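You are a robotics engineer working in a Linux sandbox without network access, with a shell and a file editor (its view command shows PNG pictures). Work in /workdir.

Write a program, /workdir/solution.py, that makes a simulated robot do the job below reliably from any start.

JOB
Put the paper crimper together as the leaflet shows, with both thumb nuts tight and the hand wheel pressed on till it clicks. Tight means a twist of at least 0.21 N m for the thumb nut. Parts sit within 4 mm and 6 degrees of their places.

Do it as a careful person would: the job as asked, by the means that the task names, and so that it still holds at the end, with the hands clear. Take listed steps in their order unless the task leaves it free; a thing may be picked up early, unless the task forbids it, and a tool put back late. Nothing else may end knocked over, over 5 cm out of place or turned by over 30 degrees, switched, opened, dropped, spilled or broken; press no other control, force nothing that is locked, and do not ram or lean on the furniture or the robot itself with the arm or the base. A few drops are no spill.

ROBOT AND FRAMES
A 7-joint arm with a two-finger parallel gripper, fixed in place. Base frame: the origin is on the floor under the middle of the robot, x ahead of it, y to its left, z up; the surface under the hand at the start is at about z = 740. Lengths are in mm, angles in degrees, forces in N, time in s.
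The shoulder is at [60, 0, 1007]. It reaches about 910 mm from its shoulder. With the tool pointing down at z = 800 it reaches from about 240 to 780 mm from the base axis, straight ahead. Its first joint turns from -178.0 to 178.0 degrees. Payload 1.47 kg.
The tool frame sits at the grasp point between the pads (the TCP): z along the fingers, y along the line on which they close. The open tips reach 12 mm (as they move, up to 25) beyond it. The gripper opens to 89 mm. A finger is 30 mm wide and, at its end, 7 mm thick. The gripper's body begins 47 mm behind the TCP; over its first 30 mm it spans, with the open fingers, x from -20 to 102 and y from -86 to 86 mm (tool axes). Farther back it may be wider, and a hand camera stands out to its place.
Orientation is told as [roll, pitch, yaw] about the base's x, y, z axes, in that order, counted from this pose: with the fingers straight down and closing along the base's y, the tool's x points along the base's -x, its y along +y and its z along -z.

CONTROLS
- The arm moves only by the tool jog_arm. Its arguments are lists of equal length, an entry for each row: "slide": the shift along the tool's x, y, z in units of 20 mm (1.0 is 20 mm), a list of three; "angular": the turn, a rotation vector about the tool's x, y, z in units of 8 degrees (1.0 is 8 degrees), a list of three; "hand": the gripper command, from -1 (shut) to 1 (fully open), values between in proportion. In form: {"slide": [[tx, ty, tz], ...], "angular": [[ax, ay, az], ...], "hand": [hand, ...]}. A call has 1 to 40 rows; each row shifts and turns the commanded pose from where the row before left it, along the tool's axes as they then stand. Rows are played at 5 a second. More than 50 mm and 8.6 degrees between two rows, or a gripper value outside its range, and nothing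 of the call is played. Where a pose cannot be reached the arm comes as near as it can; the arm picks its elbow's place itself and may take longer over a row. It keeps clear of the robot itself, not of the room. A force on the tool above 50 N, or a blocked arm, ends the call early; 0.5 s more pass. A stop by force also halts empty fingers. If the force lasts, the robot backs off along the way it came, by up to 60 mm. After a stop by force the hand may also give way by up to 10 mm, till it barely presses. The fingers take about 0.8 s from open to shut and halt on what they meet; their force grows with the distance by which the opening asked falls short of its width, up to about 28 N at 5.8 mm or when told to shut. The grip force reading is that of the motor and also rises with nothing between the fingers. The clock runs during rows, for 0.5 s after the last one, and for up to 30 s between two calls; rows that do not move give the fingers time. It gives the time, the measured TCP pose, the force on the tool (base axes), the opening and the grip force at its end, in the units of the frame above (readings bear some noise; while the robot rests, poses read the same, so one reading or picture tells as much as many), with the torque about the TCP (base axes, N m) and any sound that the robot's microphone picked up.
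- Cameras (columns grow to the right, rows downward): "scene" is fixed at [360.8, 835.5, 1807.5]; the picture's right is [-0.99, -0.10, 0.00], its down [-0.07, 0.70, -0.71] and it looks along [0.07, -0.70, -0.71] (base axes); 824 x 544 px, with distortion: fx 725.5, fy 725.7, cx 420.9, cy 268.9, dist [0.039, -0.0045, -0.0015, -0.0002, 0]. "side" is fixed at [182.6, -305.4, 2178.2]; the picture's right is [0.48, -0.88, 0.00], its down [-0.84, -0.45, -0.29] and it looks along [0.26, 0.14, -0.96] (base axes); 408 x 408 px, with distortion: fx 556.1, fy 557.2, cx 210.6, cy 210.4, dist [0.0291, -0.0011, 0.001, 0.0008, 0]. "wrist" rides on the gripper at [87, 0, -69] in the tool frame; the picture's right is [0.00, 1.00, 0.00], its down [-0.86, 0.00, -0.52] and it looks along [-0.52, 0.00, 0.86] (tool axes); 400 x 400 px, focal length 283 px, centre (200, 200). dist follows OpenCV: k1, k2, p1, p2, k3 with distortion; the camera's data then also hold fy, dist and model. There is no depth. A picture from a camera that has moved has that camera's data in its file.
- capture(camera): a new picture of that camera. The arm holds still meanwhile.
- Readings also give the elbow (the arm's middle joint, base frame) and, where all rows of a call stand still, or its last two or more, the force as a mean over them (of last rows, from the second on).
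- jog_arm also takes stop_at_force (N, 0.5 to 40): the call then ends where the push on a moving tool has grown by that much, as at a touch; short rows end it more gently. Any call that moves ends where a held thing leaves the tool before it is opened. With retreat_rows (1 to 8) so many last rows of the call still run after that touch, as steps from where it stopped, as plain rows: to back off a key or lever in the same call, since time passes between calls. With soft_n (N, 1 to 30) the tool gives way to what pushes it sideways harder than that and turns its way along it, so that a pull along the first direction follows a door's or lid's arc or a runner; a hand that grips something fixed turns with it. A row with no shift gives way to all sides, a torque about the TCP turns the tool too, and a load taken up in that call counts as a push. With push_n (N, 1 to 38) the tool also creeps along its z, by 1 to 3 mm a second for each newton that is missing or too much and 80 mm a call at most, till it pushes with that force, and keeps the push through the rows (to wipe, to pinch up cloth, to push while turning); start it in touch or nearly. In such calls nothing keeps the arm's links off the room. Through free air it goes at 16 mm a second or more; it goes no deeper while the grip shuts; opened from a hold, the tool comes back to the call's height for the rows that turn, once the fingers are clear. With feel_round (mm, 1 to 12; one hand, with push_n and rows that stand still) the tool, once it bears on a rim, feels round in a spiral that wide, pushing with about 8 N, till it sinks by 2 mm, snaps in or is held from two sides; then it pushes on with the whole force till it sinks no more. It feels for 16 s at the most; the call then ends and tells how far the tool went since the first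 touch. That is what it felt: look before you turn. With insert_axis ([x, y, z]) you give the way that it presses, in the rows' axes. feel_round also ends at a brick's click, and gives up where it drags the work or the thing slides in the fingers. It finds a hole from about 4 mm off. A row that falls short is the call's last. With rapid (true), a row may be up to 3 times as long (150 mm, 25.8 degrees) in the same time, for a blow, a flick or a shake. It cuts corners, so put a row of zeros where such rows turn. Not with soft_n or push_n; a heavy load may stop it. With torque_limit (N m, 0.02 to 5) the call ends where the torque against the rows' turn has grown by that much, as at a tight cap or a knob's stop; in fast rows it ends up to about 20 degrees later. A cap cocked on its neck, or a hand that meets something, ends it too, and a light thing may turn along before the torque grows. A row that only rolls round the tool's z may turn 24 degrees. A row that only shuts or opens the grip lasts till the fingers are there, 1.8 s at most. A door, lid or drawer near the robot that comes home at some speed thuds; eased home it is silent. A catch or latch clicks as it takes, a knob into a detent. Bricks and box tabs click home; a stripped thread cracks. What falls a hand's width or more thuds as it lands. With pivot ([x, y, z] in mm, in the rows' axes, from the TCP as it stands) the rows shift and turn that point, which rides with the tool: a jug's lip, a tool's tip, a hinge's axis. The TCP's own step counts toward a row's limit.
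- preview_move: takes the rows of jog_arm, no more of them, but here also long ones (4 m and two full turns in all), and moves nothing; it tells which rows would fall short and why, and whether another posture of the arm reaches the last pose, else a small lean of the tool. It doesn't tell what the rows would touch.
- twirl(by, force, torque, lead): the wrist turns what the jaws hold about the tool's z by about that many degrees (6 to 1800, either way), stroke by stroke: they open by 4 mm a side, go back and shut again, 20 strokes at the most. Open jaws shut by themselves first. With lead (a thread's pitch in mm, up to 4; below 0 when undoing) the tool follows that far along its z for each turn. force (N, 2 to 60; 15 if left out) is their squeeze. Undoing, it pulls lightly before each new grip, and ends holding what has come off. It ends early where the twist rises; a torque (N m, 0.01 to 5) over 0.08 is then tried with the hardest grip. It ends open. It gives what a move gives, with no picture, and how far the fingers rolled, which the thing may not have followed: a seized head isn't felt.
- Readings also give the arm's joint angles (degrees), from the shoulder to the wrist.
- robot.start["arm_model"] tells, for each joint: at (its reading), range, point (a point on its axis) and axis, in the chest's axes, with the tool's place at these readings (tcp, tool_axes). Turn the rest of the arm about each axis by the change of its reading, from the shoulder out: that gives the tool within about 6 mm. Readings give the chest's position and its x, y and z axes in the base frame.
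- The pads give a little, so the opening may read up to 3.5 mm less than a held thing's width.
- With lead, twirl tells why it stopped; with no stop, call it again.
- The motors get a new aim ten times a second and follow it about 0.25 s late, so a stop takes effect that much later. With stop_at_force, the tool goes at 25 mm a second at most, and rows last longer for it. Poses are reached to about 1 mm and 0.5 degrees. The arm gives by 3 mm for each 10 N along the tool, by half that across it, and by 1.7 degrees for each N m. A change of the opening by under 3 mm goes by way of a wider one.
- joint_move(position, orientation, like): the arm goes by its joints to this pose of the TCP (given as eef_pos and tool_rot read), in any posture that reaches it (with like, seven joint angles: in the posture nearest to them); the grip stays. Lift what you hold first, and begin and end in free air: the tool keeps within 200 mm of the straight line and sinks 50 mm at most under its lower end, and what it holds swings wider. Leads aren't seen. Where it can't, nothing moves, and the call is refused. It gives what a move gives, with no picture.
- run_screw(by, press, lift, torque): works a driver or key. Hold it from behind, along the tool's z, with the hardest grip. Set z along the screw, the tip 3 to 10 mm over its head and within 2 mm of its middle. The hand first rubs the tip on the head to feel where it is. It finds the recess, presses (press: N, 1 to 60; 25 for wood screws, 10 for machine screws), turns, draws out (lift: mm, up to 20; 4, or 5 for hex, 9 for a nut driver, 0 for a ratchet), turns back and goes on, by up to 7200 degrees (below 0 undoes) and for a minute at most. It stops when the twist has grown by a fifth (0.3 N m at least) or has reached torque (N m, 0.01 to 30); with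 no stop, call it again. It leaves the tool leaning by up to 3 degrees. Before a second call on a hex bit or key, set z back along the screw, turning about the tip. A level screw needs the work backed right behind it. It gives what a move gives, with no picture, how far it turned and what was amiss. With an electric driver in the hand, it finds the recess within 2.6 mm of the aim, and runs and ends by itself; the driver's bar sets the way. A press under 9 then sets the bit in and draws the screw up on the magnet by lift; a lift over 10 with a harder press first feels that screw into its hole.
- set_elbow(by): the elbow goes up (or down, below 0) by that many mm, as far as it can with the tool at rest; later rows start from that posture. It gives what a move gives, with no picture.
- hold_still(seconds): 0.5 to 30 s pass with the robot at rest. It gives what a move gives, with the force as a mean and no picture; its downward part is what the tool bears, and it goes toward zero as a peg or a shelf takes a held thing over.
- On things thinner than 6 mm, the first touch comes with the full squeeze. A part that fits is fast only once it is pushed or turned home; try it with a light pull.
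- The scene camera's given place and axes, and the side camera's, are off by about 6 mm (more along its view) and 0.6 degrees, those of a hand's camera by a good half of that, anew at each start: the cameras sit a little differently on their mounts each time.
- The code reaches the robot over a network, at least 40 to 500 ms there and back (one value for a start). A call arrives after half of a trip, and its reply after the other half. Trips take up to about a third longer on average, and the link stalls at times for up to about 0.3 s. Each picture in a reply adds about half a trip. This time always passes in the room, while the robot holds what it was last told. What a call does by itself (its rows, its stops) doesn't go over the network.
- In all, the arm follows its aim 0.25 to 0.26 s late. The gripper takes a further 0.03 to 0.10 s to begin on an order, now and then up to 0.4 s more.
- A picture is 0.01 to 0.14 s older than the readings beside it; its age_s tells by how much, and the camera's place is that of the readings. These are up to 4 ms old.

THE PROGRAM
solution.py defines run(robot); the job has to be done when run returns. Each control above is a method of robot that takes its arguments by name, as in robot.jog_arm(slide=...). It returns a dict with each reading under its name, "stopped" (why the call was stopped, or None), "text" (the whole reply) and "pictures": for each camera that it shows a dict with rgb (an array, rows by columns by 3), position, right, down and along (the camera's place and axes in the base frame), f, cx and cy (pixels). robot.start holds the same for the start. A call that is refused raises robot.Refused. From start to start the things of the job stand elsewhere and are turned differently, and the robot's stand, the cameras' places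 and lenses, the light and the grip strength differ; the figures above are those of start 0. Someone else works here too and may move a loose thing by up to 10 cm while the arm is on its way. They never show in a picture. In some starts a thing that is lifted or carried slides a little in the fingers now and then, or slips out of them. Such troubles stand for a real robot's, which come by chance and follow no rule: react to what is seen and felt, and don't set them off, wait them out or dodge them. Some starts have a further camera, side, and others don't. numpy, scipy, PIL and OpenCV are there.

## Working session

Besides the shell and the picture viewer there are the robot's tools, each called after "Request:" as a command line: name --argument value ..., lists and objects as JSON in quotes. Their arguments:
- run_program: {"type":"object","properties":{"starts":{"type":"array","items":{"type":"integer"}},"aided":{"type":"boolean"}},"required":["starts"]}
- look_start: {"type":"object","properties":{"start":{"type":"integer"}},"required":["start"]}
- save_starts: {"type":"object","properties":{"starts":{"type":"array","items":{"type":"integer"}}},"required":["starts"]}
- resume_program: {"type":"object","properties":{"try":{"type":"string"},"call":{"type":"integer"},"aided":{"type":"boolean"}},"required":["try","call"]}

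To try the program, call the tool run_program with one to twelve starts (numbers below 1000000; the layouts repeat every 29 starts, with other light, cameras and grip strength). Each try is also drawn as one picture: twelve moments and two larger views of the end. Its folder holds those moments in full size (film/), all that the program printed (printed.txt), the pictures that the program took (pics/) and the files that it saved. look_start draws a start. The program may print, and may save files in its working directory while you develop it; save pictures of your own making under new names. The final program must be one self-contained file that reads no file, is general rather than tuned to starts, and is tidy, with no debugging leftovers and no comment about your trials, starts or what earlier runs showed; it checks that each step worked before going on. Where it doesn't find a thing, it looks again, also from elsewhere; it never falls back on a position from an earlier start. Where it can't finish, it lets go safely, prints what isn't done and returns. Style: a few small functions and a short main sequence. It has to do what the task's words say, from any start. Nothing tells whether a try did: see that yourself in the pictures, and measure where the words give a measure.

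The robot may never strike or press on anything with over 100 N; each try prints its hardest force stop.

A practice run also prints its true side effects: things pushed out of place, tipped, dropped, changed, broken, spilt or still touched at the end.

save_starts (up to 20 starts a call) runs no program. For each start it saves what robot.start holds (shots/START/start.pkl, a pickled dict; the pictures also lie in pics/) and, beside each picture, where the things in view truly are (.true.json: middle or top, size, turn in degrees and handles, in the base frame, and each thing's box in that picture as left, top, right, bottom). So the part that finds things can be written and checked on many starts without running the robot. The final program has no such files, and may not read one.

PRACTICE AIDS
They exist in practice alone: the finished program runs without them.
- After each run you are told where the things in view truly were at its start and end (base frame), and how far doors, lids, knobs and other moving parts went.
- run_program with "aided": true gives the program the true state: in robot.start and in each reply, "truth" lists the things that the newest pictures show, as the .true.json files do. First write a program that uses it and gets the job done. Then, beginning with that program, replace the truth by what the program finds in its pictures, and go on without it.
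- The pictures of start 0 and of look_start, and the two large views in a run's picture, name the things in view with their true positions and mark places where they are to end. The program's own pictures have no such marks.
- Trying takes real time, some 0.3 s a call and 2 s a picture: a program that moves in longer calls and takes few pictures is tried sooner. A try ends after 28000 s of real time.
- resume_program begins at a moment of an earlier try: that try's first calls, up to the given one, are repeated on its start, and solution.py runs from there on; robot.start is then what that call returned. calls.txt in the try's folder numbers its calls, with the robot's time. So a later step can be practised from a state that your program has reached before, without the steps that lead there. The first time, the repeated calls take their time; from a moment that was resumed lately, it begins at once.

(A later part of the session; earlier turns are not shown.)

View /workdir/v/a.png

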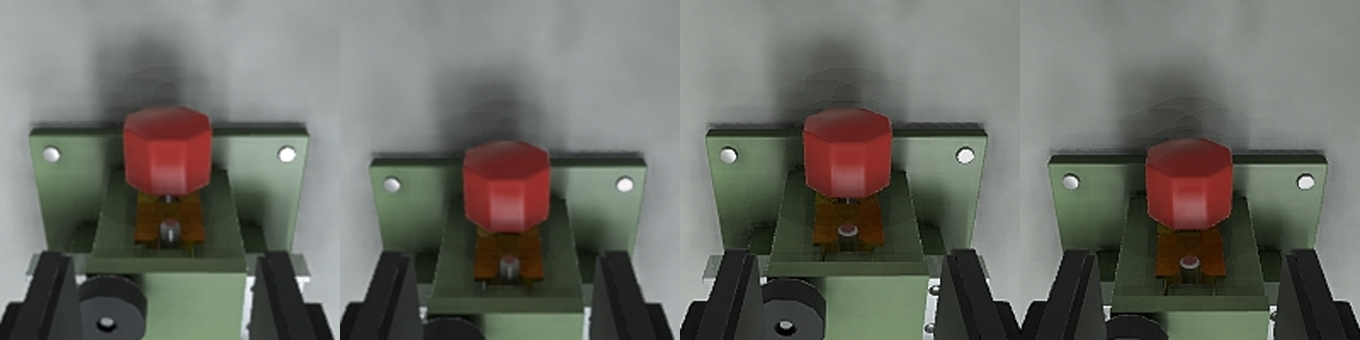

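Request:
run_program --starts '[712,713,714,715,716,717,718,719,720,721,722,723]'

```text
start 712: the program ran to its end; ended at 1044 s after 453 calls; force stops 0; side effects: none; picture: runs/036_start712/film.png
truly, at the start (base frame, mm): bearing block middle [603.0, 306.0, 754.0], turned 1.0 degrees; bearing block middle [621.0, 237.0, 754.0], turned 92.0 degrees; bearing block middle [510.0, 61.0, 754.0], turned -46.0 degrees; bearing block middle [734.0, 111.0, 754.0], turned 111.0 degrees; drive roller middle [489.0, 230.0, 761.0], turned -172.0 degrees; top roller middle [551.0, 249.0, 761.0], turned -172.0 degrees; paper guide middle [725.0, -136.0, 748.0], turned -19.0 degrees; paper guide middle [459.0, -52.0, 748.0], turned -24.0 degrees; bridge plate middle [512.0, -240.0, 750.0], turned -97.0 degrees; thumb nut middle [732.0, 37.0, 747.0], turned -42.0 degrees; thumb nut middle [813.0, -234.0, 747.0], turned 77.0 degrees; hand wheel middle [604.0, -205.0, 758.0], turned 118.0 degrees
truly, at the end (base frame, mm): bearing block middle [618.0, 91.0, 800.0], turned 90.0 degrees; bearing block middle [618.0, -10.0, 772.0], turned 90.0 degrees; bearing block middle [618.0, 91.0, 772.0], turned -90.0 degrees; bearing block middle [618.0, -10.0, 800.0], turned 90.0 degrees; drive roller middle [618.0, 28.0, 780.0], turned -180.0 degrees; top roller middle [618.0, 40.0, 808.0], turned 0.0 degrees; paper guide middle [576.0, 40.0, 792.0], turned -90.0 degrees; paper guide middle [661.0, 40.0, 792.0], turned -90.0 degrees; bridge plate middle [618.0, 39.0, 825.0], turned -90.0 degrees; thumb nut middle [597.0, 90.0, 842.0], turned -75.0 degrees; thumb nut middle [639.0, -10.0, 842.0], turned 41.0 degrees; hand wheel middle [618.0,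 -42.0, 780.0], turned 180.0 degrees; roller rest middle [519.0, 244.0, 751.0], turned -82.0 degrees
The paper crimper is put together.

start 713: the program ran to its end; ended at 930 s after 367 calls; force stops 0; side effects: none; picture: runs/036_start713/film.png
truly, at the start (base frame, mm): bearing block middle [457.0, -89.0, 754.0], turned -22.0 degrees; bearing block middle [787.0, -142.0, 754.0], turned 17.0 degrees; bearing block middle [715.0, 67.0, 754.0], turned -131.0 degrees; bearing block middle [511.0, -93.0, 754.0], turned 160.0 degrees; drive roller middle [480.0, 17.0, 761.0], turned -162.0 degrees; top roller middle [538.0, 46.0, 761.0], turned -162.0 degrees; paper guide middle [520.0, -200.0, 748.0], turned 55.0 degrees; paper guide middle [613.0, -315.0, 748.0], turned -12.0 degrees; bridge plate middle [515.0, -325.0, 750.0], turned -78.0 degrees; thumb nut middle [715.0, -242.0, 747.0], turned 15.0 degrees; thumb nut middle [797.0, -6.0, 747.0], turned 16.0 degrees; hand wheel middle [684.0, -392.0, 758.0], turned 128.0 degrees; roller rest middle [507.0, 36.0, 751.0], turned -72.0 degrees
truly, at the end (base frame, mm): bearing block middle [668.0, -59.0, 772.0], turned -90.0 degrees; bearing block middle [668.0, -160.0, 800.0], turned -90.0 degrees; bearing block middle [668.0, -59.0, 800.0], turned -90.0 degrees; bearing block middle [668.0, -161.0, 772.0], turned 90.0 degrees; drive roller middle [668.0, -122.0, 780.0], turned -180.0 degrees; top roller middle [668.0, -110.0, 808.0], turned 0.0 degrees; paper guide middle [711.0, -111.0, 792.0], turned 90.0 degrees; paper guide middle [625.0, -110.0, 792.0], turned -90.0 degrees; bridge plate middle [668.0, -110.0, 825.0], turned 90.0 degrees; thumb nut middle [647.0,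 -60.0, 842.0], turned -16.0 degrees; thumb nut middle [689.0, -160.0, 842.0], turned 16.0 degrees; hand wheel middle [668.0, -192.0, 780.0], turned 178.0 degrees; roller rest middle [507.0, 36.0, 751.0], turned -72.0 degrees; black straw middle [523.0, 263.0, 745.0], turned -91.0 degrees; black straw middle [570.0, 271.0, 745.0], turned -88.0 degrees; blue straw middle [617.0, 265.0, 745.0], turned -91.0 degrees
The paper crimper is put together.

start 714: the program ran to its end; ended at 933 s after 407 calls; force stops 0; side effects: none; picture: runs/036_start714/film.png
truly, at the start (base frame, mm): bearing block middle [481.0, -219.0, 754.0], turned 151.0 degrees; bearing block middle [572.0, 18.0, 754.0], turned 31.0 degrees; bearing block middle [779.0, 141.0, 754.0], turned -66.0 degrees; bearing block middle [656.0, 93.0, 754.0], turned -92.0 degrees; drive roller middle [442.0, -52.0, 761.0], turned -174.0 degrees; top roller middle [505.0, -36.0, 761.0], turned -174.0 degrees; paper guide middle [673.0, 33.0, 748.0], turned 37.0 degrees; paper guide middle [657.0, -339.0, 748.0], turned 119.0 degrees; bridge plate middle [462.0, -351.0, 750.0], turned -173.0 degrees; thumb nut middle [542.0, -439.0, 747.0], turned -154.0 degrees; thumb nut middle [677.0, -442.0, 747.0], turned 148.0 degrees; hand wheel middle [743.0, -369.0, 758.0], turned 63.0 degrees; roller rest middle [472.0, -39.0, 751.0], turned -84.0 degrees; black straw middle [473.0, 213.0, 745.0], turned -91.0 degrees; black straw middle [520.0, 221.0, 745.0], turned -88.0 degrees; blue straw middle [567.0, 215.0, 745.0], turned -91.0 degrees
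truly, at the end (base frame, mm): bearing block middle [617.0, -109.0, 772.0], turned 90.0 degrees; bearing block middle [618.0, -211.0, 772.0], turned 90.0 degrees; bearing block middle [617.0, -210.0, 800.0], turned -90.0 degrees; bearing block middle [617.0, -109.0, 800.0], turned -90.0 degrees; drive roller middle [617.0, -171.0, 780.0], turned -180.0 degrees; top roller middle [617.0, -161.0, 808.0], turned -180.0 degrees; paper guide middle [661.0, -160.0, 792.0], turned 90.0 degrees; paper guide middle [575.0, -160.0, 792.0], turned 90.0 degrees; bridge plate middle [618.0, -159.0, 825.0], turned 90.0 degrees; thumb nut middle [597.0, -110.0, 842.0], turned 136.0 degrees; thumb nut middle [639.0, -210.0, 842.0], turned 138.0 degrees; hand wheel middle [617.0, -241.0, 780.0], turned 1.0 degrees; roller rest middle [472.0, -39.0, 751.0], turned -84.0 degrees; black straw middle [473.0, 213.0, 745.0], turned -91.0 degrees; black straw middle [520.0, 221.0, 745.0], turned -88.0 degrees; blue straw middle [567.0, 215.0, 745.0], turned -91.0 degrees
The paper crimper is put together.

start 715: the program ran to its end; ended at 795 s after 353 calls; force stops 0; side effects: none; picture: runs/036_start715/film.png
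truly, at the start (base frame, mm): bearing block middle [509.0, -78.0, 754.0], turned 86.0 degrees; bearing block middle [400.0, 229.0, 754.0], turned -169.0 degrees; bearing block middle [636.0, 171.0, 754.0], turned -53.0 degrees; bearing block middle [671.0, 270.0, 754.0], turned -19.0 degrees; drive roller middle [519.0, 233.0, 761.0], turned 180.0 degrees; top roller middle [583.0, 242.0, 761.0], turned 180.0 degrees; paper guide middle [559.0, -263.0, 748.0], turned 133.0 degrees; paper guide middle [773.0, -170.0, 748.0], turned -79.0 degrees; bridge plate middle [616.0, -130.0, 750.0], turned -136.0 degrees; thumb nut middle [807.0, -295.0, 747.0], turned -142.0 degrees; thumb nut middle [471.0, -270.0, 747.0], turned -58.0 degrees; hand wheel middle [706.0, -227.0, 758.0], turned 94.0 degrees
truly, at the end (base frame, mm): bearing block middle [618.0, -10.0, 772.0], turned 90.0 degrees; bearing block middle [618.0, 91.0, 772.0], turned -90.0 degrees; bearing block middle [618.0, 91.0, 800.0], turned -90.0 degrees; bearing block middle [618.0, -11.0, 800.0], turned -90.0 degrees; drive roller middle [618.0, 29.0, 780.0], turned -180.0 degrees; top roller middle [619.0, 39.0, 808.0], turned 0.0 degrees; paper guide middle [661.0, 40.0, 792.0], turned 90.0 degrees; paper guide middle [575.0, 40.0, 792.0], turned -90.0 degrees; bridge plate middle [618.0, 40.0, 825.0], turned 90.0 degrees; thumb nut middle [639.0, -10.0, 842.0], turned 163.0 degrees; thumb nut middle [597.0, 90.0, 842.0], turned -78.0 degrees; hand wheel middle [618.0, -42.0, 780.0], turned 179.0 degrees; roller rest middle [550.0, 243.0, 751.0], turned -90.0 degrees
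The paper crimper is put together.

start 716: the program ran to its end; ended at 611 s after 306 calls; force stops 0; side effects: none; picture: runs/036_start716/film.png
truly, at the start (base frame, mm): bearing block middle [691.0, -248.0, 754.0], turned 74.0 degrees; bearing block middle [719.0, 203.0, 754.0], turned -97.0 degrees; bearing block middle [663.0, -163.0, 754.0], turned 117.0 degrees; bearing block middle [717.0, -146.0, 754.0], turned -177.0 degrees; drive roller middle [504.0, 64.0, 761.0], turned -147.0 degrees; top roller middle [552.0, 107.0, 761.0], turned -147.0 degrees; paper guide middle [733.0, -19.0, 748.0], turned 104.0 degrees; paper guide middle [431.0, -305.0, 748.0], turned -9.0 degrees; bridge plate middle [379.0, -111.0, 750.0], turned 36.0 degrees; thumb nut middle [556.0, -258.0, 747.0], turned 88.0 degrees; thumb nut middle [504.0, -237.0, 747.0], turned 161.0 degrees; hand wheel middle [736.0, -300.0, 758.0], turned 69.0 degrees
truly, at the end (base frame, mm): bearing block middle [618.0, -110.0, 772.0], turned 90.0 degrees; bearing block middle [617.0, -11.0, 800.0], turned -90.0 degrees; bearing block middle [618.0, -110.0, 800.0], turned 90.0 degrees; bearing block middle [618.0, -11.0, 772.0], turned -90.0 degrees; drive roller middle [618.0, -69.0, 780.0], turned -180.0 degrees; top roller middle [617.0, -59.0, 808.0], turned -180.0 degrees; paper guide middle [575.0, -60.0, 792.0], turned 90.0 degrees; paper guide middle [661.0, -59.0, 792.0], turned -90.0 degrees; bridge plate middle [618.0, -59.0, 825.0], turned -90.0 degrees; thumb nut middle [556.0, -258.0, 747.0], turned 88.0 degrees; thumb nut middle [597.0, -10.0, 842.0], turned 133.0 degrees; hand wheel middle [736.0, -300.0, 758.0], turned 69.0 degrees;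 roller rest middle [524.0, 89.0, 751.0], turned -57.0 degrees; black straw middle [473.0, 313.0, 745.0], turned -91.0 degrees
Stopped: the arm has no clear way.
Not fitted: thumb nut, thumb nut, hand wheel.

start 717: the program ran to its end; ended at 1555 s after 671 calls; force stops 0; side effects: none; picture: runs/036_start717/film.png
truly, at the start (base frame, mm): bearing block middle [778.0, 69.0, 754.0], turned -155.0 degrees; bearing block middle [619.0, 59.0, 754.0], turned -102.0 degrees; bearing block middle [619.0, -47.0, 754.0], turned 34.0 degrees; bearing block middle [675.0, 70.0, 754.0], turned -125.0 degrees; drive roller middle [483.0, -20.0, 761.0], turned -148.0 degrees; top roller middle [532.0, 22.0, 761.0], turned -148.0 degrees; paper guide middle [422.0, -148.0, 748.0], turned 109.0 degrees; paper guide middle [634.0, -345.0, 748.0], turned 58.0 degrees; bridge plate middle [494.0, -372.0, 750.0], turned -147.0 degrees; thumb nut middle [499.0, -248.0, 747.0], turned 16.0 degrees; thumb nut middle [752.0, -506.0, 747.0], turned -103.0 degrees; hand wheel middle [719.0, -428.0, 758.0], turned 99.0 degrees; roller rest middle [504.0, 5.0, 751.0], turned -58.0 degrees
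truly, at the end (base frame, mm): bearing block middle [618.0, -211.0, 800.0], turned 90.0 degrees; bearing block middle [618.0, -109.0, 772.0], turned -90.0 degrees; bearing block middle [619.0, -109.0, 800.0], turned -90.0 degrees; bearing block middle [618.0, -210.0, 772.0], turned -90.0 degrees; drive roller middle [618.0, -172.0, 780.0], turned -180.0 degrees; top roller middle [618.0, -160.0, 808.0], turned 0.0 degrees; paper guide middle [661.0, -160.0, 792.0], turned 90.0 degrees; paper guide middle [576.0, -160.0, 792.0], turned 90.0 degrees; bridge plate middle [618.0, -160.0, 825.0], turned 90.0 degrees; thumb nut middle [597.0, -110.0, 842.0], turned 13.0 degrees; thumb nut middle [639.0, -210.0, 842.0], turned -97.0 degrees; hand wheel middle [618.0, -243.0, 780.0], turned 180.0 degrees; roller rest middle [504.0, 5.0, 751.0], turned -58.0 degrees; black straw middle [473.0, 213.0, 745.0], turned -91.0 degrees; black straw middle [520.0, 221.0, 745.0], turned -88.0 degrees; blue straw middle [567.0, 215.0, 745.0], turned -91.0 degrees
The paper crimper is put together.

start 718: the program ran to its end; ended at 943 s after 384 calls; force stops 0; side effects: none; picture: runs/036_start718/film.png
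truly, at the start (base frame, mm): bearing block middle [519.0, -110.0, 754.0], turned -63.0 degrees; bearing block middle [576.0, -102.0, 754.0], turned 41.0 degrees; bearing block middle [584.0, -210.0, 754.0], turned 123.0 degrees; bearing block middle [419.0, -41.0, 754.0], turned 151.0 degrees; drive roller middle [610.0, 58.0, 761.0], turned 166.0 degrees; top roller middle [674.0, 52.0, 761.0], turned 166.0 degrees; paper guide middle [605.0, -327.0, 748.0], turned -44.0 degrees; paper guide middle [772.0, -476.0, 748.0], turned -57.0 degrees; bridge plate middle [653.0, -428.0, 750.0], turned -166.0 degrees; thumb nut middle [680.0, -268.0, 747.0], turned -58.0 degrees; thumb nut middle [498.0, -239.0, 747.0], turned -103.0 degrees; hand wheel middle [884.0, -291.0, 758.0], turned 128.0 degrees; black straw middle [523.0, 263.0, 745.0], turned -91.0 degrees; black straw middle [570.0, 271.0, 745.0], turned -88.0 degrees
truly, at the end (base frame, mm): bearing block middle [667.0, -160.0, 772.0], turned -90.0 degrees; bearing block middle [668.0, -59.0, 800.0], turned -90.0 degrees; bearing block middle [668.0, -160.0, 800.0], turned -90.0 degrees; bearing block middle [668.0, -59.0, 772.0], turned 90.0 degrees; drive roller middle [667.0, -121.0, 780.0], turned -180.0 degrees; top roller middle [668.0, -109.0, 808.0], turned 0.0 degrees; paper guide middle [711.0, -110.0, 792.0], turned -90.0 degrees; paper guide middle [625.0, -110.0, 792.0], turned 90.0 degrees; bridge plate middle [668.0, -109.0, 825.0], turned 90.0 degrees; thumb nut middle [689.0, -160.0, 842.0], turned -106.0 degrees; thumb nut middle [647.0, -60.0, 842.0], turned -148.0 degrees; hand wheel middle [668.0, -192.0, 780.0], turned 179.0 degrees; roller rest middle [642.0, 60.0, 751.0],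 turned -104.0 degrees; black straw middle [523.0, 263.0, 745.0], turned -91.0 degrees; black straw middle [570.0, 271.0, 745.0], turned -88.0 degrees; blue straw middle [617.0, 265.0, 745.0], turned -91.0 degrees
The paper crimper is put together.

start 719: the program ran to its end; ended at 1270 s after 534 calls; force stops 0; side effects: none; picture: runs/036_start719/film.png
truly, at the start (base frame, mm): bearing block middle [539.0, -35.0, 754.0], turned 46.0 degrees; bearing block middle [625.0, -148.0, 754.0], turned -57.0 degrees; bearing block middle [774.0, -108.0, 754.0], turned -164.0 degrees; bearing block middle [479.0, 0.0, 754.0], turned 160.0 degrees; drive roller middle [593.0, 179.0, 761.0], turned 158.0 degrees; top roller middle [656.0, 163.0, 761.0], turned 158.0 degrees; paper guide middle [717.0, -176.0, 748.0], turned 130.0 degrees; paper guide middle [603.0, -294.0, 748.0], turned 100.0 degrees; bridge plate middle [476.0, -162.0, 750.0], turned 74.0 degrees; thumb nut middle [678.0, -332.0, 747.0], turned 12.0 degrees; thumb nut middle [765.0, -42.0, 747.0], turned 4.0 degrees; hand wheel middle [794.0, -210.0, 758.0], turned 106.0 degrees
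truly, at the end (base frame, mm): bearing block middle [668.0, -61.0, 772.0], turned 90.0 degrees; bearing block middle [669.0, 41.0, 800.0], turned -90.0 degrees; bearing block middle [668.0, -61.0, 800.0], turned -90.0 degrees; bearing block middle [668.0, 41.0, 772.0], turned 90.0 degrees; drive roller middle [668.0, -22.0, 780.0], turned -180.0 degrees; top roller middle [668.0, -9.0, 808.0], turned 180.0 degrees; paper guide middle [625.0, -10.0, 792.0], turned 90.0 degrees; paper guide middle [711.0, -10.0, 792.0], turned 90.0 degrees; bridge plate middle [668.0, -11.0, 825.0], turned 90.0 degrees; thumb nut middle [647.0, 40.0, 842.0], turned -11.0 degrees; thumb nut middle [689.0, -60.0, 842.0], turned -8.0 degrees; hand wheel middle [668.0, -93.0, 780.0], turned 179.0 degrees; roller rest middle [627.0, 175.0, 751.0], turned -112.0 degrees
The paper crimper is put together.

start 720: the program ran to its end; ended at 820 s after 336 calls; force stops 0; side effects: none; picture: runs/036_start720/film.png
truly, at the start (base frame, mm): bearing block middle [699.0, 49.0, 754.0], turned 137.0 degrees; bearing block middle [417.0, 131.0, 754.0], turned -88.0 degrees; bearing block middle [696.0, 134.0, 754.0], turned 47.0 degrees; bearing block middle [762.0, 198.0, 754.0], turned 67.0 degrees; drive roller middle [527.0, 141.0, 761.0], turned 174.0 degrees; top roller middle [591.0, 144.0, 761.0], turned 174.0 degrees; paper guide middle [718.0, -188.0, 748.0], turned 77.0 degrees; paper guide middle [494.0, -205.0, 748.0], turned 152.0 degrees; bridge plate middle [555.0, -353.0, 750.0], turned -54.0 degrees; thumb nut middle [635.0, -193.0, 747.0], turned 17.0 degrees; thumb nut middle [458.0, -62.0, 747.0], turned 26.0 degrees; hand wheel middle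 [672.0, -363.0, 758.0], turned 78.0 degrees; roller rest middle [559.0, 148.0, 751.0], turned -96.0 degrees
truly, at the end (base frame, mm): bearing block middle [618.0, -110.0, 772.0], turned 90.0 degrees; bearing block middle [618.0, -9.0, 772.0], turned -90.0 degrees; bearing block middle [618.0, -9.0, 800.0], turned 90.0 degrees; bearing block middle [618.0, -110.0, 800.0], turned 90.0 degrees; drive roller middle [618.0, -71.0, 780.0], turned -180.0 degrees; top roller middle [618.0, -61.0, 808.0], turned 0.0 degrees; paper guide middle [575.0, -60.0, 792.0], turned 90.0 degrees; paper guide middle [662.0, -60.0, 792.0], turned 90.0 degrees; bridge plate middle [619.0, -60.0, 825.0], turned -90.0 degrees; thumb nut middle [639.0, -110.0, 842.0], turned -11.0 degrees; thumb nut middle [597.0, -10.0, 842.0], turned -13.0 degrees; hand wheel middle [618.0, -142.0, 780.0], turned 179.0 degrees; roller rest middle [559.0, 147.0, 751.0], turned -96.0 degrees; black straw middle [473.0, 313.0, 745.0], turned -91.0 degrees
The paper crimper is put together.

start 721: the program ran to its end; ended at 1106 s after 517 calls; force stops 0; side effects: none; picture: runs/036_start721/film.png
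truly, at the start (base frame, mm): bearing block middle [745.0, 105.0, 754.0], turned -41.0 degrees; bearing block middle [513.0, 229.0, 754.0], turned -92.0 degrees; bearing block middle [499.0, 179.0, 754.0], turned -27.0 degrees; bearing block middle [723.0, 62.0, 754.0], turned -79.0 degrees; drive roller middle [572.0, 350.0, 761.0], turned 167.0 degrees; top roller middle [637.0, 346.0, 761.0], turned 167.0 degrees; paper guide middle [778.0, -191.0, 748.0], turned 110.0 degrees; paper guide middle [469.0, 77.0, 748.0], turned 93.0 degrees; bridge plate middle [574.0, -7.0, 750.0], turned -36.0 degrees; thumb nut middle [544.0, -184.0, 747.0], turned -93.0 degrees; thumb nut middle [742.0, 235.0, 747.0], turned -145.0 degrees; hand wheel middle [680.0, -159.0, 758.0], turned 92.0 degrees
truly, at the end (base frame, mm): bearing block middle [618.0, 191.0, 800.0], turned 90.0 degrees; bearing block middle [618.0, 90.0, 772.0], turned 90.0 degrees; bearing block middle [618.0, 191.0, 772.0], turned -90.0 degrees; bearing block middle [618.0, 90.0, 800.0], turned -90.0 degrees; drive roller middle [618.0, 129.0, 780.0], turned 180.0 degrees; top roller middle [618.0, 140.0, 808.0], turned -180.0 degrees; paper guide middle [576.0, 140.0, 792.0], turned -90.0 degrees; paper guide middle [661.0, 140.0, 792.0], turned 90.0 degrees; bridge plate middle [618.0, 140.0, 825.0], turned 90.0 degrees; thumb nut middle [597.0, 190.0, 842.0], turned -143.0 degrees; thumb nut middle [639.0, 90.0, 842.0], turned 123.0 degrees; hand wheel middle [618.0, 58.0, 780.0], turned 178.0 degrees
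The paper crimper is put together.

start 722: the program ran to its end; ended at 857 s after 368 calls; force stops 0; side effects: none; picture: runs/036_start722/film.png
truly, at the start (base frame, mm): bearing block middle [752.0, 169.0, 754.0], turned -97.0 degrees; bearing block middle [730.0, 20.0, 754.0], turned 49.0 degrees; bearing block middle [548.0, -87.0, 754.0], turned -81.0 degrees; bearing block middle [701.0, 294.0, 754.0], turned -123.0 degrees; drive roller middle [401.0, 193.0, 761.0], turned 180.0 degrees; top roller middle [465.0, 202.0, 761.0], turned 180.0 degrees; paper guide middle [741.0, 81.0, 748.0], turned 88.0 degrees; paper guide middle [352.0, -100.0, 748.0], turned 143.0 degrees; bridge plate middle [671.0, -121.0, 750.0], turned 142.0 degrees; thumb nut middle [866.0, -224.0, 747.0], turned 15.0 degrees; thumb nut middle [450.0, -17.0, 747.0], turned 6.0 degrees; hand wheel middle [617.0, -252.0, 758.0], turned 130.0 degrees
truly, at the end (base frame, mm): bearing block middle [617.0, -10.0, 800.0], turned 90.0 degrees; bearing block middle [618.0, -10.0, 772.0], turned 90.0 degrees; bearing block middle [618.0, 90.0, 772.0], turned -90.0 degrees; bearing block middle [617.0, 91.0, 800.0], turned -90.0 degrees; drive roller middle [617.0, 29.0, 780.0], turned 180.0 degrees; top roller middle [617.0, 39.0, 808.0], turned 0.0 degrees; paper guide middle [576.0, 40.0, 792.0], turned 90.0 degrees; paper guide middle [660.0, 40.0, 792.0], turned 90.0 degrees; bridge plate middle [619.0, 40.0, 825.0], turned 90.0 degrees; thumb nut middle [639.0, -10.0, 842.0], turned -138.0 degrees; thumb nut middle [597.0, 90.0, 842.0], turned -16.0 degrees; hand wheel middle [617.0, -42.0, 780.0], turned 1.0 degrees; roller rest middle [432.0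, 202.0, 751.0], turned -90.0 degrees
The paper crimper is put together.

start 723: the program ran to its end; ended at 1066 s after 482 calls; force stops 0; side effects: none; picture: runs/036_start723/film.png
truly, at the start (base frame, mm): bearing block middle [511.0, 27.0, 754.0], turned -65.0 degrees; bearing block middle [528.0, -225.0, 754.0], turned -25.0 degrees; bearing block middle [741.0, 8.0, 754.0], turned -94.0 degrees; bearing block middle [380.0, 88.0, 754.0], turned 142.0 degrees; drive roller middle [600.0, 103.0, 761.0], turned 155.0 degrees; top roller middle [663.0, 85.0, 761.0], turned 155.0 degrees; paper guide middle [584.0, -477.0, 748.0], turned -121.0 degrees; paper guide middle [610.0, -250.0, 748.0], turned 111.0 degrees; bridge plate middle [397.0, -144.0, 750.0], turned 114.0 degrees; thumb nut middle [675.0, -14.0, 747.0], turned -140.0 degrees; thumb nut middle [662.0, -431.0, 747.0], turned -155.0 degrees; hand wheel middle [745.0, -300.0, 758.0], turned 92.0 degrees
truly, at the end (base frame, mm): bearing block middle [617.0, -160.0, 772.0], turned -90.0 degrees; bearing block middle [618.0, -59.0, 800.0], turned 90.0 degrees; bearing block middle [617.0, -159.0, 800.0], turned -90.0 degrees; bearing block middle [618.0, -59.0, 772.0], turned 90.0 degrees; drive roller middle [618.0, -121.0, 780.0], turned 180.0 degrees; top roller middle [617.0, -109.0, 808.0], turned 180.0 degrees; paper guide middle [575.0, -110.0, 792.0], turned -90.0 degrees; paper guide middle [662.0, -110.0, 792.0], turned -90.0 degrees; bridge plate middle [618.0, -109.0, 825.0], turned -90.0 degrees; thumb nut middle [597.0, -60.0, 842.0], turned 165.0 degrees; thumb nut middle [639.0, -160.0, 842.0], turned -162.0 degrees; hand wheel middle [618.0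, -192.0, 780.0], turned 9.0 degrees; roller rest middle [633.0, 99.0, 751.0], turned -115.0 degrees; black straw middle [473.0, 263.0, 745.0], turned -91.0 degrees; black straw middle [520.0, 271.0, 745.0], turned -88.0 degrees; blue straw middle [567.0, 265.0, 745.0], turned -91.0 degrees
The paper crimper is put together.
```

```bash
cd /workdir && tail -25 runs/036_start716/calls.txt | cut -c1-260 && cat runs/036_start716/printed.txt | tail && ls runs/036_start716/pics | tail -12
```

```text
282 411.7 s joint_move
283 412.9 s jog_arm
284 475.0 s twirl
285 535.6 s twirl
286 583.0 s twirl
287 585.0 s jog_arm
288 585.0 s capture
289 586.2 s jog_arm
290 587.5 s jog_arm
291 588.9 s jog_arm
292 590.3 s jog_arm
293 591.8 s jog_arm
294 593.2 s jog_arm
295 594.5 s jog_arm
296 595.9 s jog_arm
297 597.3 s jog_arm
298 598.6 s jog_arm
299 600.0 s jog_arm
300 601.4 s jog_arm
301 602.7 s jog_arm
302 604.0 s jog_arm
303 605.3 s jog_arm
304 607.7 s joint_move
305 609.6 s joint_move
306 611.1 s joint_move
Stopped: the arm has no clear way.
Not fitted: thumb nut, thumb nut, hand wheel.
304_wrist.json
304_wrist.png
308_wrist.json
308_wrist.png
313_wrist.json
313_wrist.png
318_wrist.json
318_wrist.png
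321_wrist.json
321_wrist.png
331_wrist.json
331_wrist.png
```

```bash
cd /workdir && cat src/40_arm* src/50_bench*
```

```text
# ---------------------------------------------------------------- the arm

def camera_pose(picture):
    axes = np.transpose([picture["right"], picture["down"], picture["along"]])
    return pose(picture["position"], Rotation.from_matrix(axes).as_matrix())


class Arm:
    """The arm's joints, its plain moves, its fingers and its camera."""

    def __init__(self, robot):
        self.robot, self.reading = robot, robot.start
        model, chest = robot.start["arm_model"], robot.start["chest position"]
        self.zero, self.ranges = np.array(model["at"]), np.transpose(model["range"]).astype(float)
        self.pivots, self.axes = np.add(model["point"], chest), np.array(model["axis"])
        self.home = pose(np.add(model["tcp"], chest), np.transpose(model["tool_axes"]))
        self.ranges[0, [3, 5]] = 30, 5     # the elbow and the wrist stay a little bent
        self.aim, self.hand, self.mount, self.knocks = self.tool, 1., CAMERA_MOUNT, 0
        self.camera_offset = (camera_pose(robot.start["pictures"]["wrist"]) - self.tool @ CAMERA_MOUNT)[:3, 3]

    @property
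    def tool(self):
        tilt = Rotation.from_euler("xyz", self.reading["tool_rot"], degrees=True).as_matrix()
        return pose(self.reading["eef_pos"], tilt) @ FINGERS_DOWN

    @property
    def joints(self):
        return np.array(self.reading["joint angles"])

    @property
    def opening(self):
        return self.reading["gripper_width"]

    @property
    def force(self):
        return np.array(self.reading["force"])

    def chain(self, joints):
        """The tool's pose and the joints' pivots and axes at these joint angles."""
        turns = Rotation.from_rotvec(self.axes * (joints - self.zero)[:, None], degrees=True).as_matrix()
        T, pivots, axes = np.eye(4), [], []
        for R, pivot, axis in zip(turns, self.pivots, self.axes):
            pivots.append(apply(T, pivot))
            axes.append(T[:3, :3] @ axis)
            T = T @ pose(pivot - R @ pivot, R)
        return T @ self.home, np.array(pivots), np.array(axes)

    def posture(self, T):
        """The joint angles that put the tool at T with the elbow up, or None."""
        bearing = heading(np.c_[T[:2, 3] - self.pivots[0, :2]])
        joints = np.array([bearing, 15, 0, 100, 0, 70, bearing - heading(T)])
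        for _ in range(25):
            at, pivots, axes = self.chain(joints)
            error = np.r_[T[:3, 3] - at[:3, 3], 200 * Rotation.from_matrix(T[:3, :3] @ at[:3, :3].T).as_rotvec()]
            if norm(error) < .2:
                joints[6] = (joints[6] + 180) % 360 - 180
                return joints if np.all((joints > self.ranges[0] + 3) & (joints < self.ranges[1] - 3)) else None
            rates = np.c_[np.cross(axes, at[:3, 3] - pivots), 200 * axes].T * [1, 1, 0, 1, 1, 1, 1]
            step = np.degrees(rates.T @ np.linalg.solve(rates @ rates.T + 25 * np.eye(6), error))
            joints += step * min(1, 25 / np.abs(step).max())
        return None

    def move(self, T):
        """Goes by the joints to T, a long way in several legs: exact, but blind to touches."""
        goal = self.posture(T)
        if goal is None:
            raise Setback("a place is out of the arm's reach")
        for joints in np.linspace(self.joints, goal, int(np.abs(goal - self.joints).max() / 100) + 2)[1:-1]:
            self.go(self.chain(joints)[0], joints)
        self.go(T, goal)

    def go(self, T, joints):
        """One leg; if the arm refuses it, it is tried in halves."""
        angles = Rotation.from_matrix((T @ FINGERS_DOWN)[:3, :3]).as_euler("xyz", degrees=True)
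        try:
            self.reading = self.robot.joint_move(position=T[:3, 3].tolist(), orientation=angles.tolist(),
                                                 like=joints.tolist())
        except self.robot.Refused as refusal:
            if np.abs(joints - self.joints).max() < 15:
                raise Setback(str(refusal)) from None
            halfway = (joints + self.joints) / 2
            self.go(self.chain(halfway)[0], halfway)
            self.go(T, joints)
        self.aim = T
        if self.reading["stopped"]:
            self.aim = self.tool
            self.knocks += "left the tool" not in self.reading["stopped"]
            raise (Unfinished if self.knocks > 1 else Setback)(self.reading["stopped"])

    def jog(self, rows, **options):
        """Plays rows of shift (mm) and turn (degrees) along the tool's axes; tells if it was stopped."""
        rows = np.array(rows, float)
        self.reading = self.robot.jog_arm(slide=(rows[:, :3] / 20).tolist(), angular=(rows[:, 3:] / 8).tolist(),
                                          hand=[self.hand] * len(rows), **options)
        for row in rows:
            self.aim = self.aim @ twist(row)
        if self.reading["stopped"] or "push_n" in options:
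            self.aim = self.tool
        return bool(self.reading["stopped"])

    def slide(self, position, touch, stride=4):
        """Takes the tool straight to a position; tells if a touch (N) or a lost part stopped it on the way."""
        way = apply(inv(self.aim), position)
        count = int(np.clip(np.ceil(norm(way) / stride), 1, 40))
        return self.jog([[*way / count, 0, 0, 0]] * count, stop_at_force=touch)

    def rise(self, z):
        """Takes the tool straight up to a height; tells if it got there."""
        return z < self.tool[2, 3] or not self.slide([*self.tool[:2, 3], z], 15, stride=10)

    def open(self, width):
        self.hand = float(np.clip(2 * width / FULLY_OPEN - 1, -1, 1))
        if self.jog(np.zeros((1, 6))):
            self.jog(np.zeros((1, 6)))

    def twirl(self, torque, lead):
        """Screws on what the fingers hold, for a minute at most; tells if the torque was reached."""
        self.reading = self.robot.twirl(by=1080, force=15, torque=torque, lead=lead)
        self.aim, self.hand = self.tool, 2 * self.opening / FULLY_OPEN - 1
        return "torque asked for" in self.reading["text"]

    def look(self, screens=()):
        picture = self.robot.capture(camera="wrist")["pictures"]["wrist"]
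        tool = pose(-self.camera_offset) @ camera_pose(picture) @ inv(CAMERA_MOUNT)
        return View(picture, tool, self.mount, self.opening, screens)


# ---------------------------------------------------------------- the bench

HOLD = turn(x=180)      # fingers down, the camera toward +x
LIFT = 55               # the hand comes and goes this far over a part, clear of whatever else lies about
SPARE = 14              # the fingers open this much wider than a part
SURE = .6               # likeness from which a part counts as seen


def looking_down(x, y, height=430):
    return shift(x, y, TABLE + height) @ HOLD @ turn(z=90) @ inv(CAMERA_MOUNT)


def roller_rest(parts):
    """Where the rest stands under the rollers; beside a single roller it may be on either side."""
    places = [part.pose @ shift(0, s * 32, -part.height) for part in parts if part.height > 4 for s in SIDES]
    shared = [a for a, b in combinations(places, 2) if norm((a - b)[:3, 3]) < 12]
    return [Thing(ROLLER_REST, T) for T in shared or places]


def ways_up(T):
    """The hand can leave a pose straight up, toward the robot, or back along its fingers."""
    return np.array([UP, [*-.4 * T[:2, 3] / norm(T[:2, 3]), 1], [*-T[:2, 2], 1]])


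class Bench:
    """What is known to be on the table, and the arm's ways round it."""

    def __init__(self, robot):
        self.arm, self.surveys = Arm(robot), 0
        self.frame = self.wall = None
        self.held = self.gripped = None      # in the tool's axes: the part, and how it looked when it was gripped
        self.width = self.origin = None      # the opening at which it was gripped, and where
        self.caution = 0                     # the further room that a grip needs after the fingers met something
        self.tried = []                      # the tool's poses for the grips that have come to nothing
        self.fixed, self.rest, self.loose = [], [], []
        self.fitted = {}                     # the parts in their seats, by step

    @property
    def things(self):
        return [*self.fixed, *self.rest, *self.loose, *self.fitted.values()]

    @property
    def holds(self):
        return self.held is not None and abs(self.arm.opening - self.width) < 2.5

    def in_hand(self, tool):
        return [Thing(self.held.shape, tool @ self.held.pose, self.held.kind)] if self.held else []

    def movers(self, tool, opening, laden=True):
        return [Thing(hand_shape(round(opening)), tool)] + (self.in_hand(tool) if laden else [])

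    def clearance(self, tool, opening, without=None, laden=True):
        """How far the hand and what it holds stay from the things."""
        return min([gap(mover, thing, 14) for mover in self.movers(tool, opening, laden)
                    for thing in self.things if thing is not without], default=14)

    def forearm_clearance(self, joints):
        forearm = np.linspace(*self.arm.chain(joints)[1][[3, 5]], 6)
        return min([thing.distance(forearm).min() - 58 for thing in self.fixed], default=14)

    def room(self, tool, opening, without=None, laden=False):
        """The least clearance on the way down to this pose; below 0 if the hand cannot be there."""
        if self.movers(tool, opening)[0].height < 1.5 or self.clearance(tool, opening, without, laden) < 0:
            return -1
        postures = [self.arm.posture(shift(z=z) @ tool) for z in (0, LIFT)]
        if any(joints is None for joints in postures) or np.abs(postures[0] - postures[1]).max() > 45:
            return -1
        stretch = .7 * (min(joints[3] for joints in postures) - 28)
        return min(stretch, *map(self.forearm_clearance, postures),
                   *(self.clearance(shift(z=z) @ tool, opening, without, laden) for z in (0, LIFT / 2, LIFT)))

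    def headroom(self, joints):
        """The clearance of the whole arm, which is to keep high over the table too."""
        tool, opening = self.arm.chain(joints)[0], self.arm.opening
        lowest = min(mover.height for mover in self.movers(tool, opening))
        return min(self.clearance(tool, opening), self.forearm_clearance(joints), lowest - 38)

    def is_clear(self, postures):
        margin = min(12, self.headroom(postures[0]) - 2, max(self.headroom(postures[-1]) - 2, 1))
        for a, b in pairwise(postures):
            count = int(np.abs((b - a) * [1, 1, 1, 1, .5, .6, .25]).max() / 1.5) + 3
            if any(self.headroom(joints) < margin for joints in np.linspace(a, b, count)[1:]):
                return False
        return True

    def travel(self, goal):
        """Takes the tool to the goal by the lowest route that is clear."""
        start = self.arm.tool
        for rise, way in product((0, 30, 60, 100, 150, 210), range(3)):
            level = max(start[2, 3], goal[2, 3]) + rise
            raised = [pose(ways_up(T)[way] * (level - T[2, 3])) @ T for T in (start, goal)]
            for over in ([], raised[:1], raised[1:], raised) if rise == 0 else (raised[:1], raised[1:], raised):
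                postures = [self.arm.posture(T) for T in (*over, goal)]
                if all(joints is not None for joints in postures) and self.is_clear([self.arm.joints, *postures]):
                    for T in (*over, goal):
                        self.arm.move(T)
                    return
        raise Setback("the arm has no clear way")

    def look(self):
        return self.arm.look([*self.fixed, *self.fitted.values()])

    def look_from(self, tool):
        self.travel(tool)
        return self.look()

    def explore(self):
        """Finds the frame, the leaflets and the wall, learns how the camera sits, and finds the parts."""
        for y in (0, 150, -150):
            frame = find_frame(view := self.look_from(looking_down(605, y)))
            if frame is not None and support([view], FRAME, frame) > .25:
                break
        else:
            raise Unfinished("the frame is not to be seen")
        high = [self.look_from(looking_down(605, frame[1, 3] + y)) for y in (240, 60, -120, -290)]
        close = [self.look_from(frame @ turn(z=yaw) @ shift(10, 0, 165) @ HOLD) for yaw in (-90, 0, 90)]
        self.arm.mount, self.frame = calibrate([view] + high + close, frame, rough_errors(close, frame))
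        if support(close, FRAME, self.frame) < .45:
            raise Unfinished("the frame does not look as it should")
        self.wall = find_wall(high[-1], self.frame)
        leaflet = find_leaflet(high, self.frame[:3, 3] + (165, 0, 0))
        other = find_leaflet(high[:2], leaflet[:3, 3] + (0, 570, 0))
        self.fixed = [Thing(FRAME, self.frame), Thing(WALL, shift(0, self.wall, TABLE)), Thing(LEAFLET, leaflet)]
        self.fixed += [Thing(LEAFLET, other)] if support(high[:1], LEAFLET, other) > .4 else []
        for view in high:
            view.screens += self.fixed
            self.note_parts([view])
        self.survey(self.frame[:2, 3])
        self.rest = roller_rest(self.loose)

    def on_frame(self, part):
        return np.abs(apply(inv(self.frame), part.middle)[:2]).max() < 72

    def missing(self):
        """The kinds of which not every part is accounted for."""
        known = [thing.kind for thing in (*self.things, self.held) if thing]
        return [kind for kind in KINDS if known.count(kind) < kind.count]

    def note(self, part):
        """Adds a part that is missing, if it is seen well and where nothing else is."""
        if part and part.score > SURE and part.kind in self.missing() and all(gap(part, t) > -2 for t in self.loose):
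            part.sure = self.surveys == 0
            self.loose.append(part)

    def note_parts(self, views):
        """Adds the missing parts that the views show on the table."""
        view = views[0]
        v, u = np.indices(view.rgb.shape[:2])
        x, y, _ = view.on_level(np.c_[u.ravel(), v.ravel()], TABLE).T.reshape(3, *u.shape)
        free = (x > 200) & (x < 1000) & (y > self.wall)
        for thing in view.screens + self.loose:
            free &= ~view.silhouette(thing, 2)
        for part in sorted(find_parts(views, self.missing(), free, self.surveys > 0), key=lambda part: -part.score):
            self.note(part)

    def look_over(self, xy, height=360):
        """Looks straight down on a place, or from as near to that as the arm can."""
        if self.arm.hand < 1:
            self.arm.open(FULLY_OPEN)
        xy = np.clip(xy, (400, self.wall + 130), (740, 450))
        tools = [looking_down(*xy * share, height + z) for share, z in product((1, .95, .9, .8), (0, 30, 60, 100))]
        return self.look_from(next((tool for tool in tools if self.arm.posture(tool) is not None), tools[0]))

    def survey(self, near):
        """Looks over the table from one place after another, each time from others, till no part is missing."""
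        places = np.array(list(product((720, 490), self.frame[1, 3] + np.array([-270, -50, 170]))))
        for xy in places[np.argsort(norm(places - near, axis=1))] + 30 * np.sin(np.array([2, 3.7]) * self.surveys):
            known = list(self.loose)
            with suppress(Setback):
                if self.missing():
                    self.note_parts([self.look_over(xy)])
                for part in [part for part in self.loose if part not in known and not part.upright]:
                    self.inspect(part.middle[:2])
        self.surveys += 1

    def look_round(self, xy):
        """Views of a place from above and from three sides."""
        views = [self.look_over(xy)]
        for yaw in np.array([150, -90, 30, 90, -150, -30]) + 7 * self.surveys:
            with suppress(Setback):
                if len(views) < 4:
                    views.append(self.look_from(shift(*xy, TABLE + 170) @ turn(z=yaw) @ shift(55) @ HOLD))
        return views

    def inspect(self, xy, kind=None, guesses=()):
        """Notes anew what lies round a place, and a part of this kind in whatever way it lies."""
        views = self.look_round(xy)
        self.loose = [part for part in self.loose
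                      if norm(part.middle[:2] - xy) > 110 or likeness(views, part.shape, part.pose) > SURE]
        self.note_parts(views)
        if kind in self.missing() and len(views) > 1:
            self.note(find_stray(views, kind, odd_spot(views, kind.shape, xy, self.things), guesses))

    def recheck(self, part):
        """Looks at a part from close by and corrects its pose; tells if it is there."""
        view, kind = self.look(), part.kind
        if view.shows(part.corners).mean() < .5:
            view = self.look_over(part.middle[:2], 260)
        rests = () if kind.raised else (None, *kind.fallen)     # one picture does not tell a roller's height
        seen = part_on_table([view], kind, part.middle[:2], 20, rests, part.pose)
        if not part.sure or norm((nearest_twin(kind, seen.pose, part.pose) - part.pose)[2]) > .1:
            views = [view, *self.look_round(part.middle[:2])]
            seen = part_on_table(views, kind, part.middle[:2], 20, (None, *kind.fallen), part.pose)
            seen = best_part(views, kind, [fit(views, kind.shape, T) for T in look_alikes(kind, seen.pose)])
            part.sure = len(views) > 3
        if seen.score < (.45 if norm(seen.middle - part.middle) < 3 else SURE - .1 * bool(kind.raised)):
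            return False
        part.pose = right_way_round(view, kind, nearest_twin(kind, seen.pose, part.pose))
        return True

    def seen_in_hand(self, view, T, spread=IN_FINGERS):
        part = self.held
        T = fit([view], part.shape, view.tool @ T, spread, view.tool, (3, 2, 1.5, 1.5))
        return Thing(part.shape, inv(view.tool) @ T, part.kind, likeness([view], part.shape, T))

    def note_hold(self):
        """Looks at the part just gripped and notes how it sits; tells if that is as it was meant."""
        view, meant = self.arm.look(), self.held
        self.held = self.seen_in_hand(view, meant.pose, JUST_GRIPPED)
        self.gripped = self.seen_in_hand(view, self.held.pose)
        return self.gripped.score > .35 and np.abs(self.held.corners - meant.corners).max() < 3

    def check_hold(self):
        """It is a setback if the part no longer sits as it did when it was gripped."""
        view, before = self.arm.look(), self.gripped
        now = max((self.seen_in_hand(view, shift(z=z) @ before.pose) for z in range(0, 13, 2)), key=lambda p: p.score)
        sunk, moved = (now.middle - before.middle)[2], np.abs(now.corners - before.corners).max()
        if not self.holds or now.score < .65 * before.score or sunk > 1.3 or moved > 1.2 + now.shape.high[0] / 40:
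            raise Setback(f"the {now.kind.name} has slid in the fingers")

    def free_spots(self, part):
        """Places on the table in easy reach with room round them for the part, the nearest first."""
        spots = np.array(list(product(range(380, 700, 25), np.arange(self.wall + 110, self.frame[1, 3] + 200, 25))))
        space = np.min([thing.distance(np.insert(spots, 2, TABLE + 8, axis=1)) for thing in self.things], axis=0)
        reach = norm(spots - self.arm.pivots[0, :2], axis=1)
        spots = spots[(space > norm(part.shape.high[:2]) + 25) & (reach > 340) & (reach < 680)]
        return spots[np.argsort(norm(spots - self.arm.tool[:2, 3], axis=1))]
```

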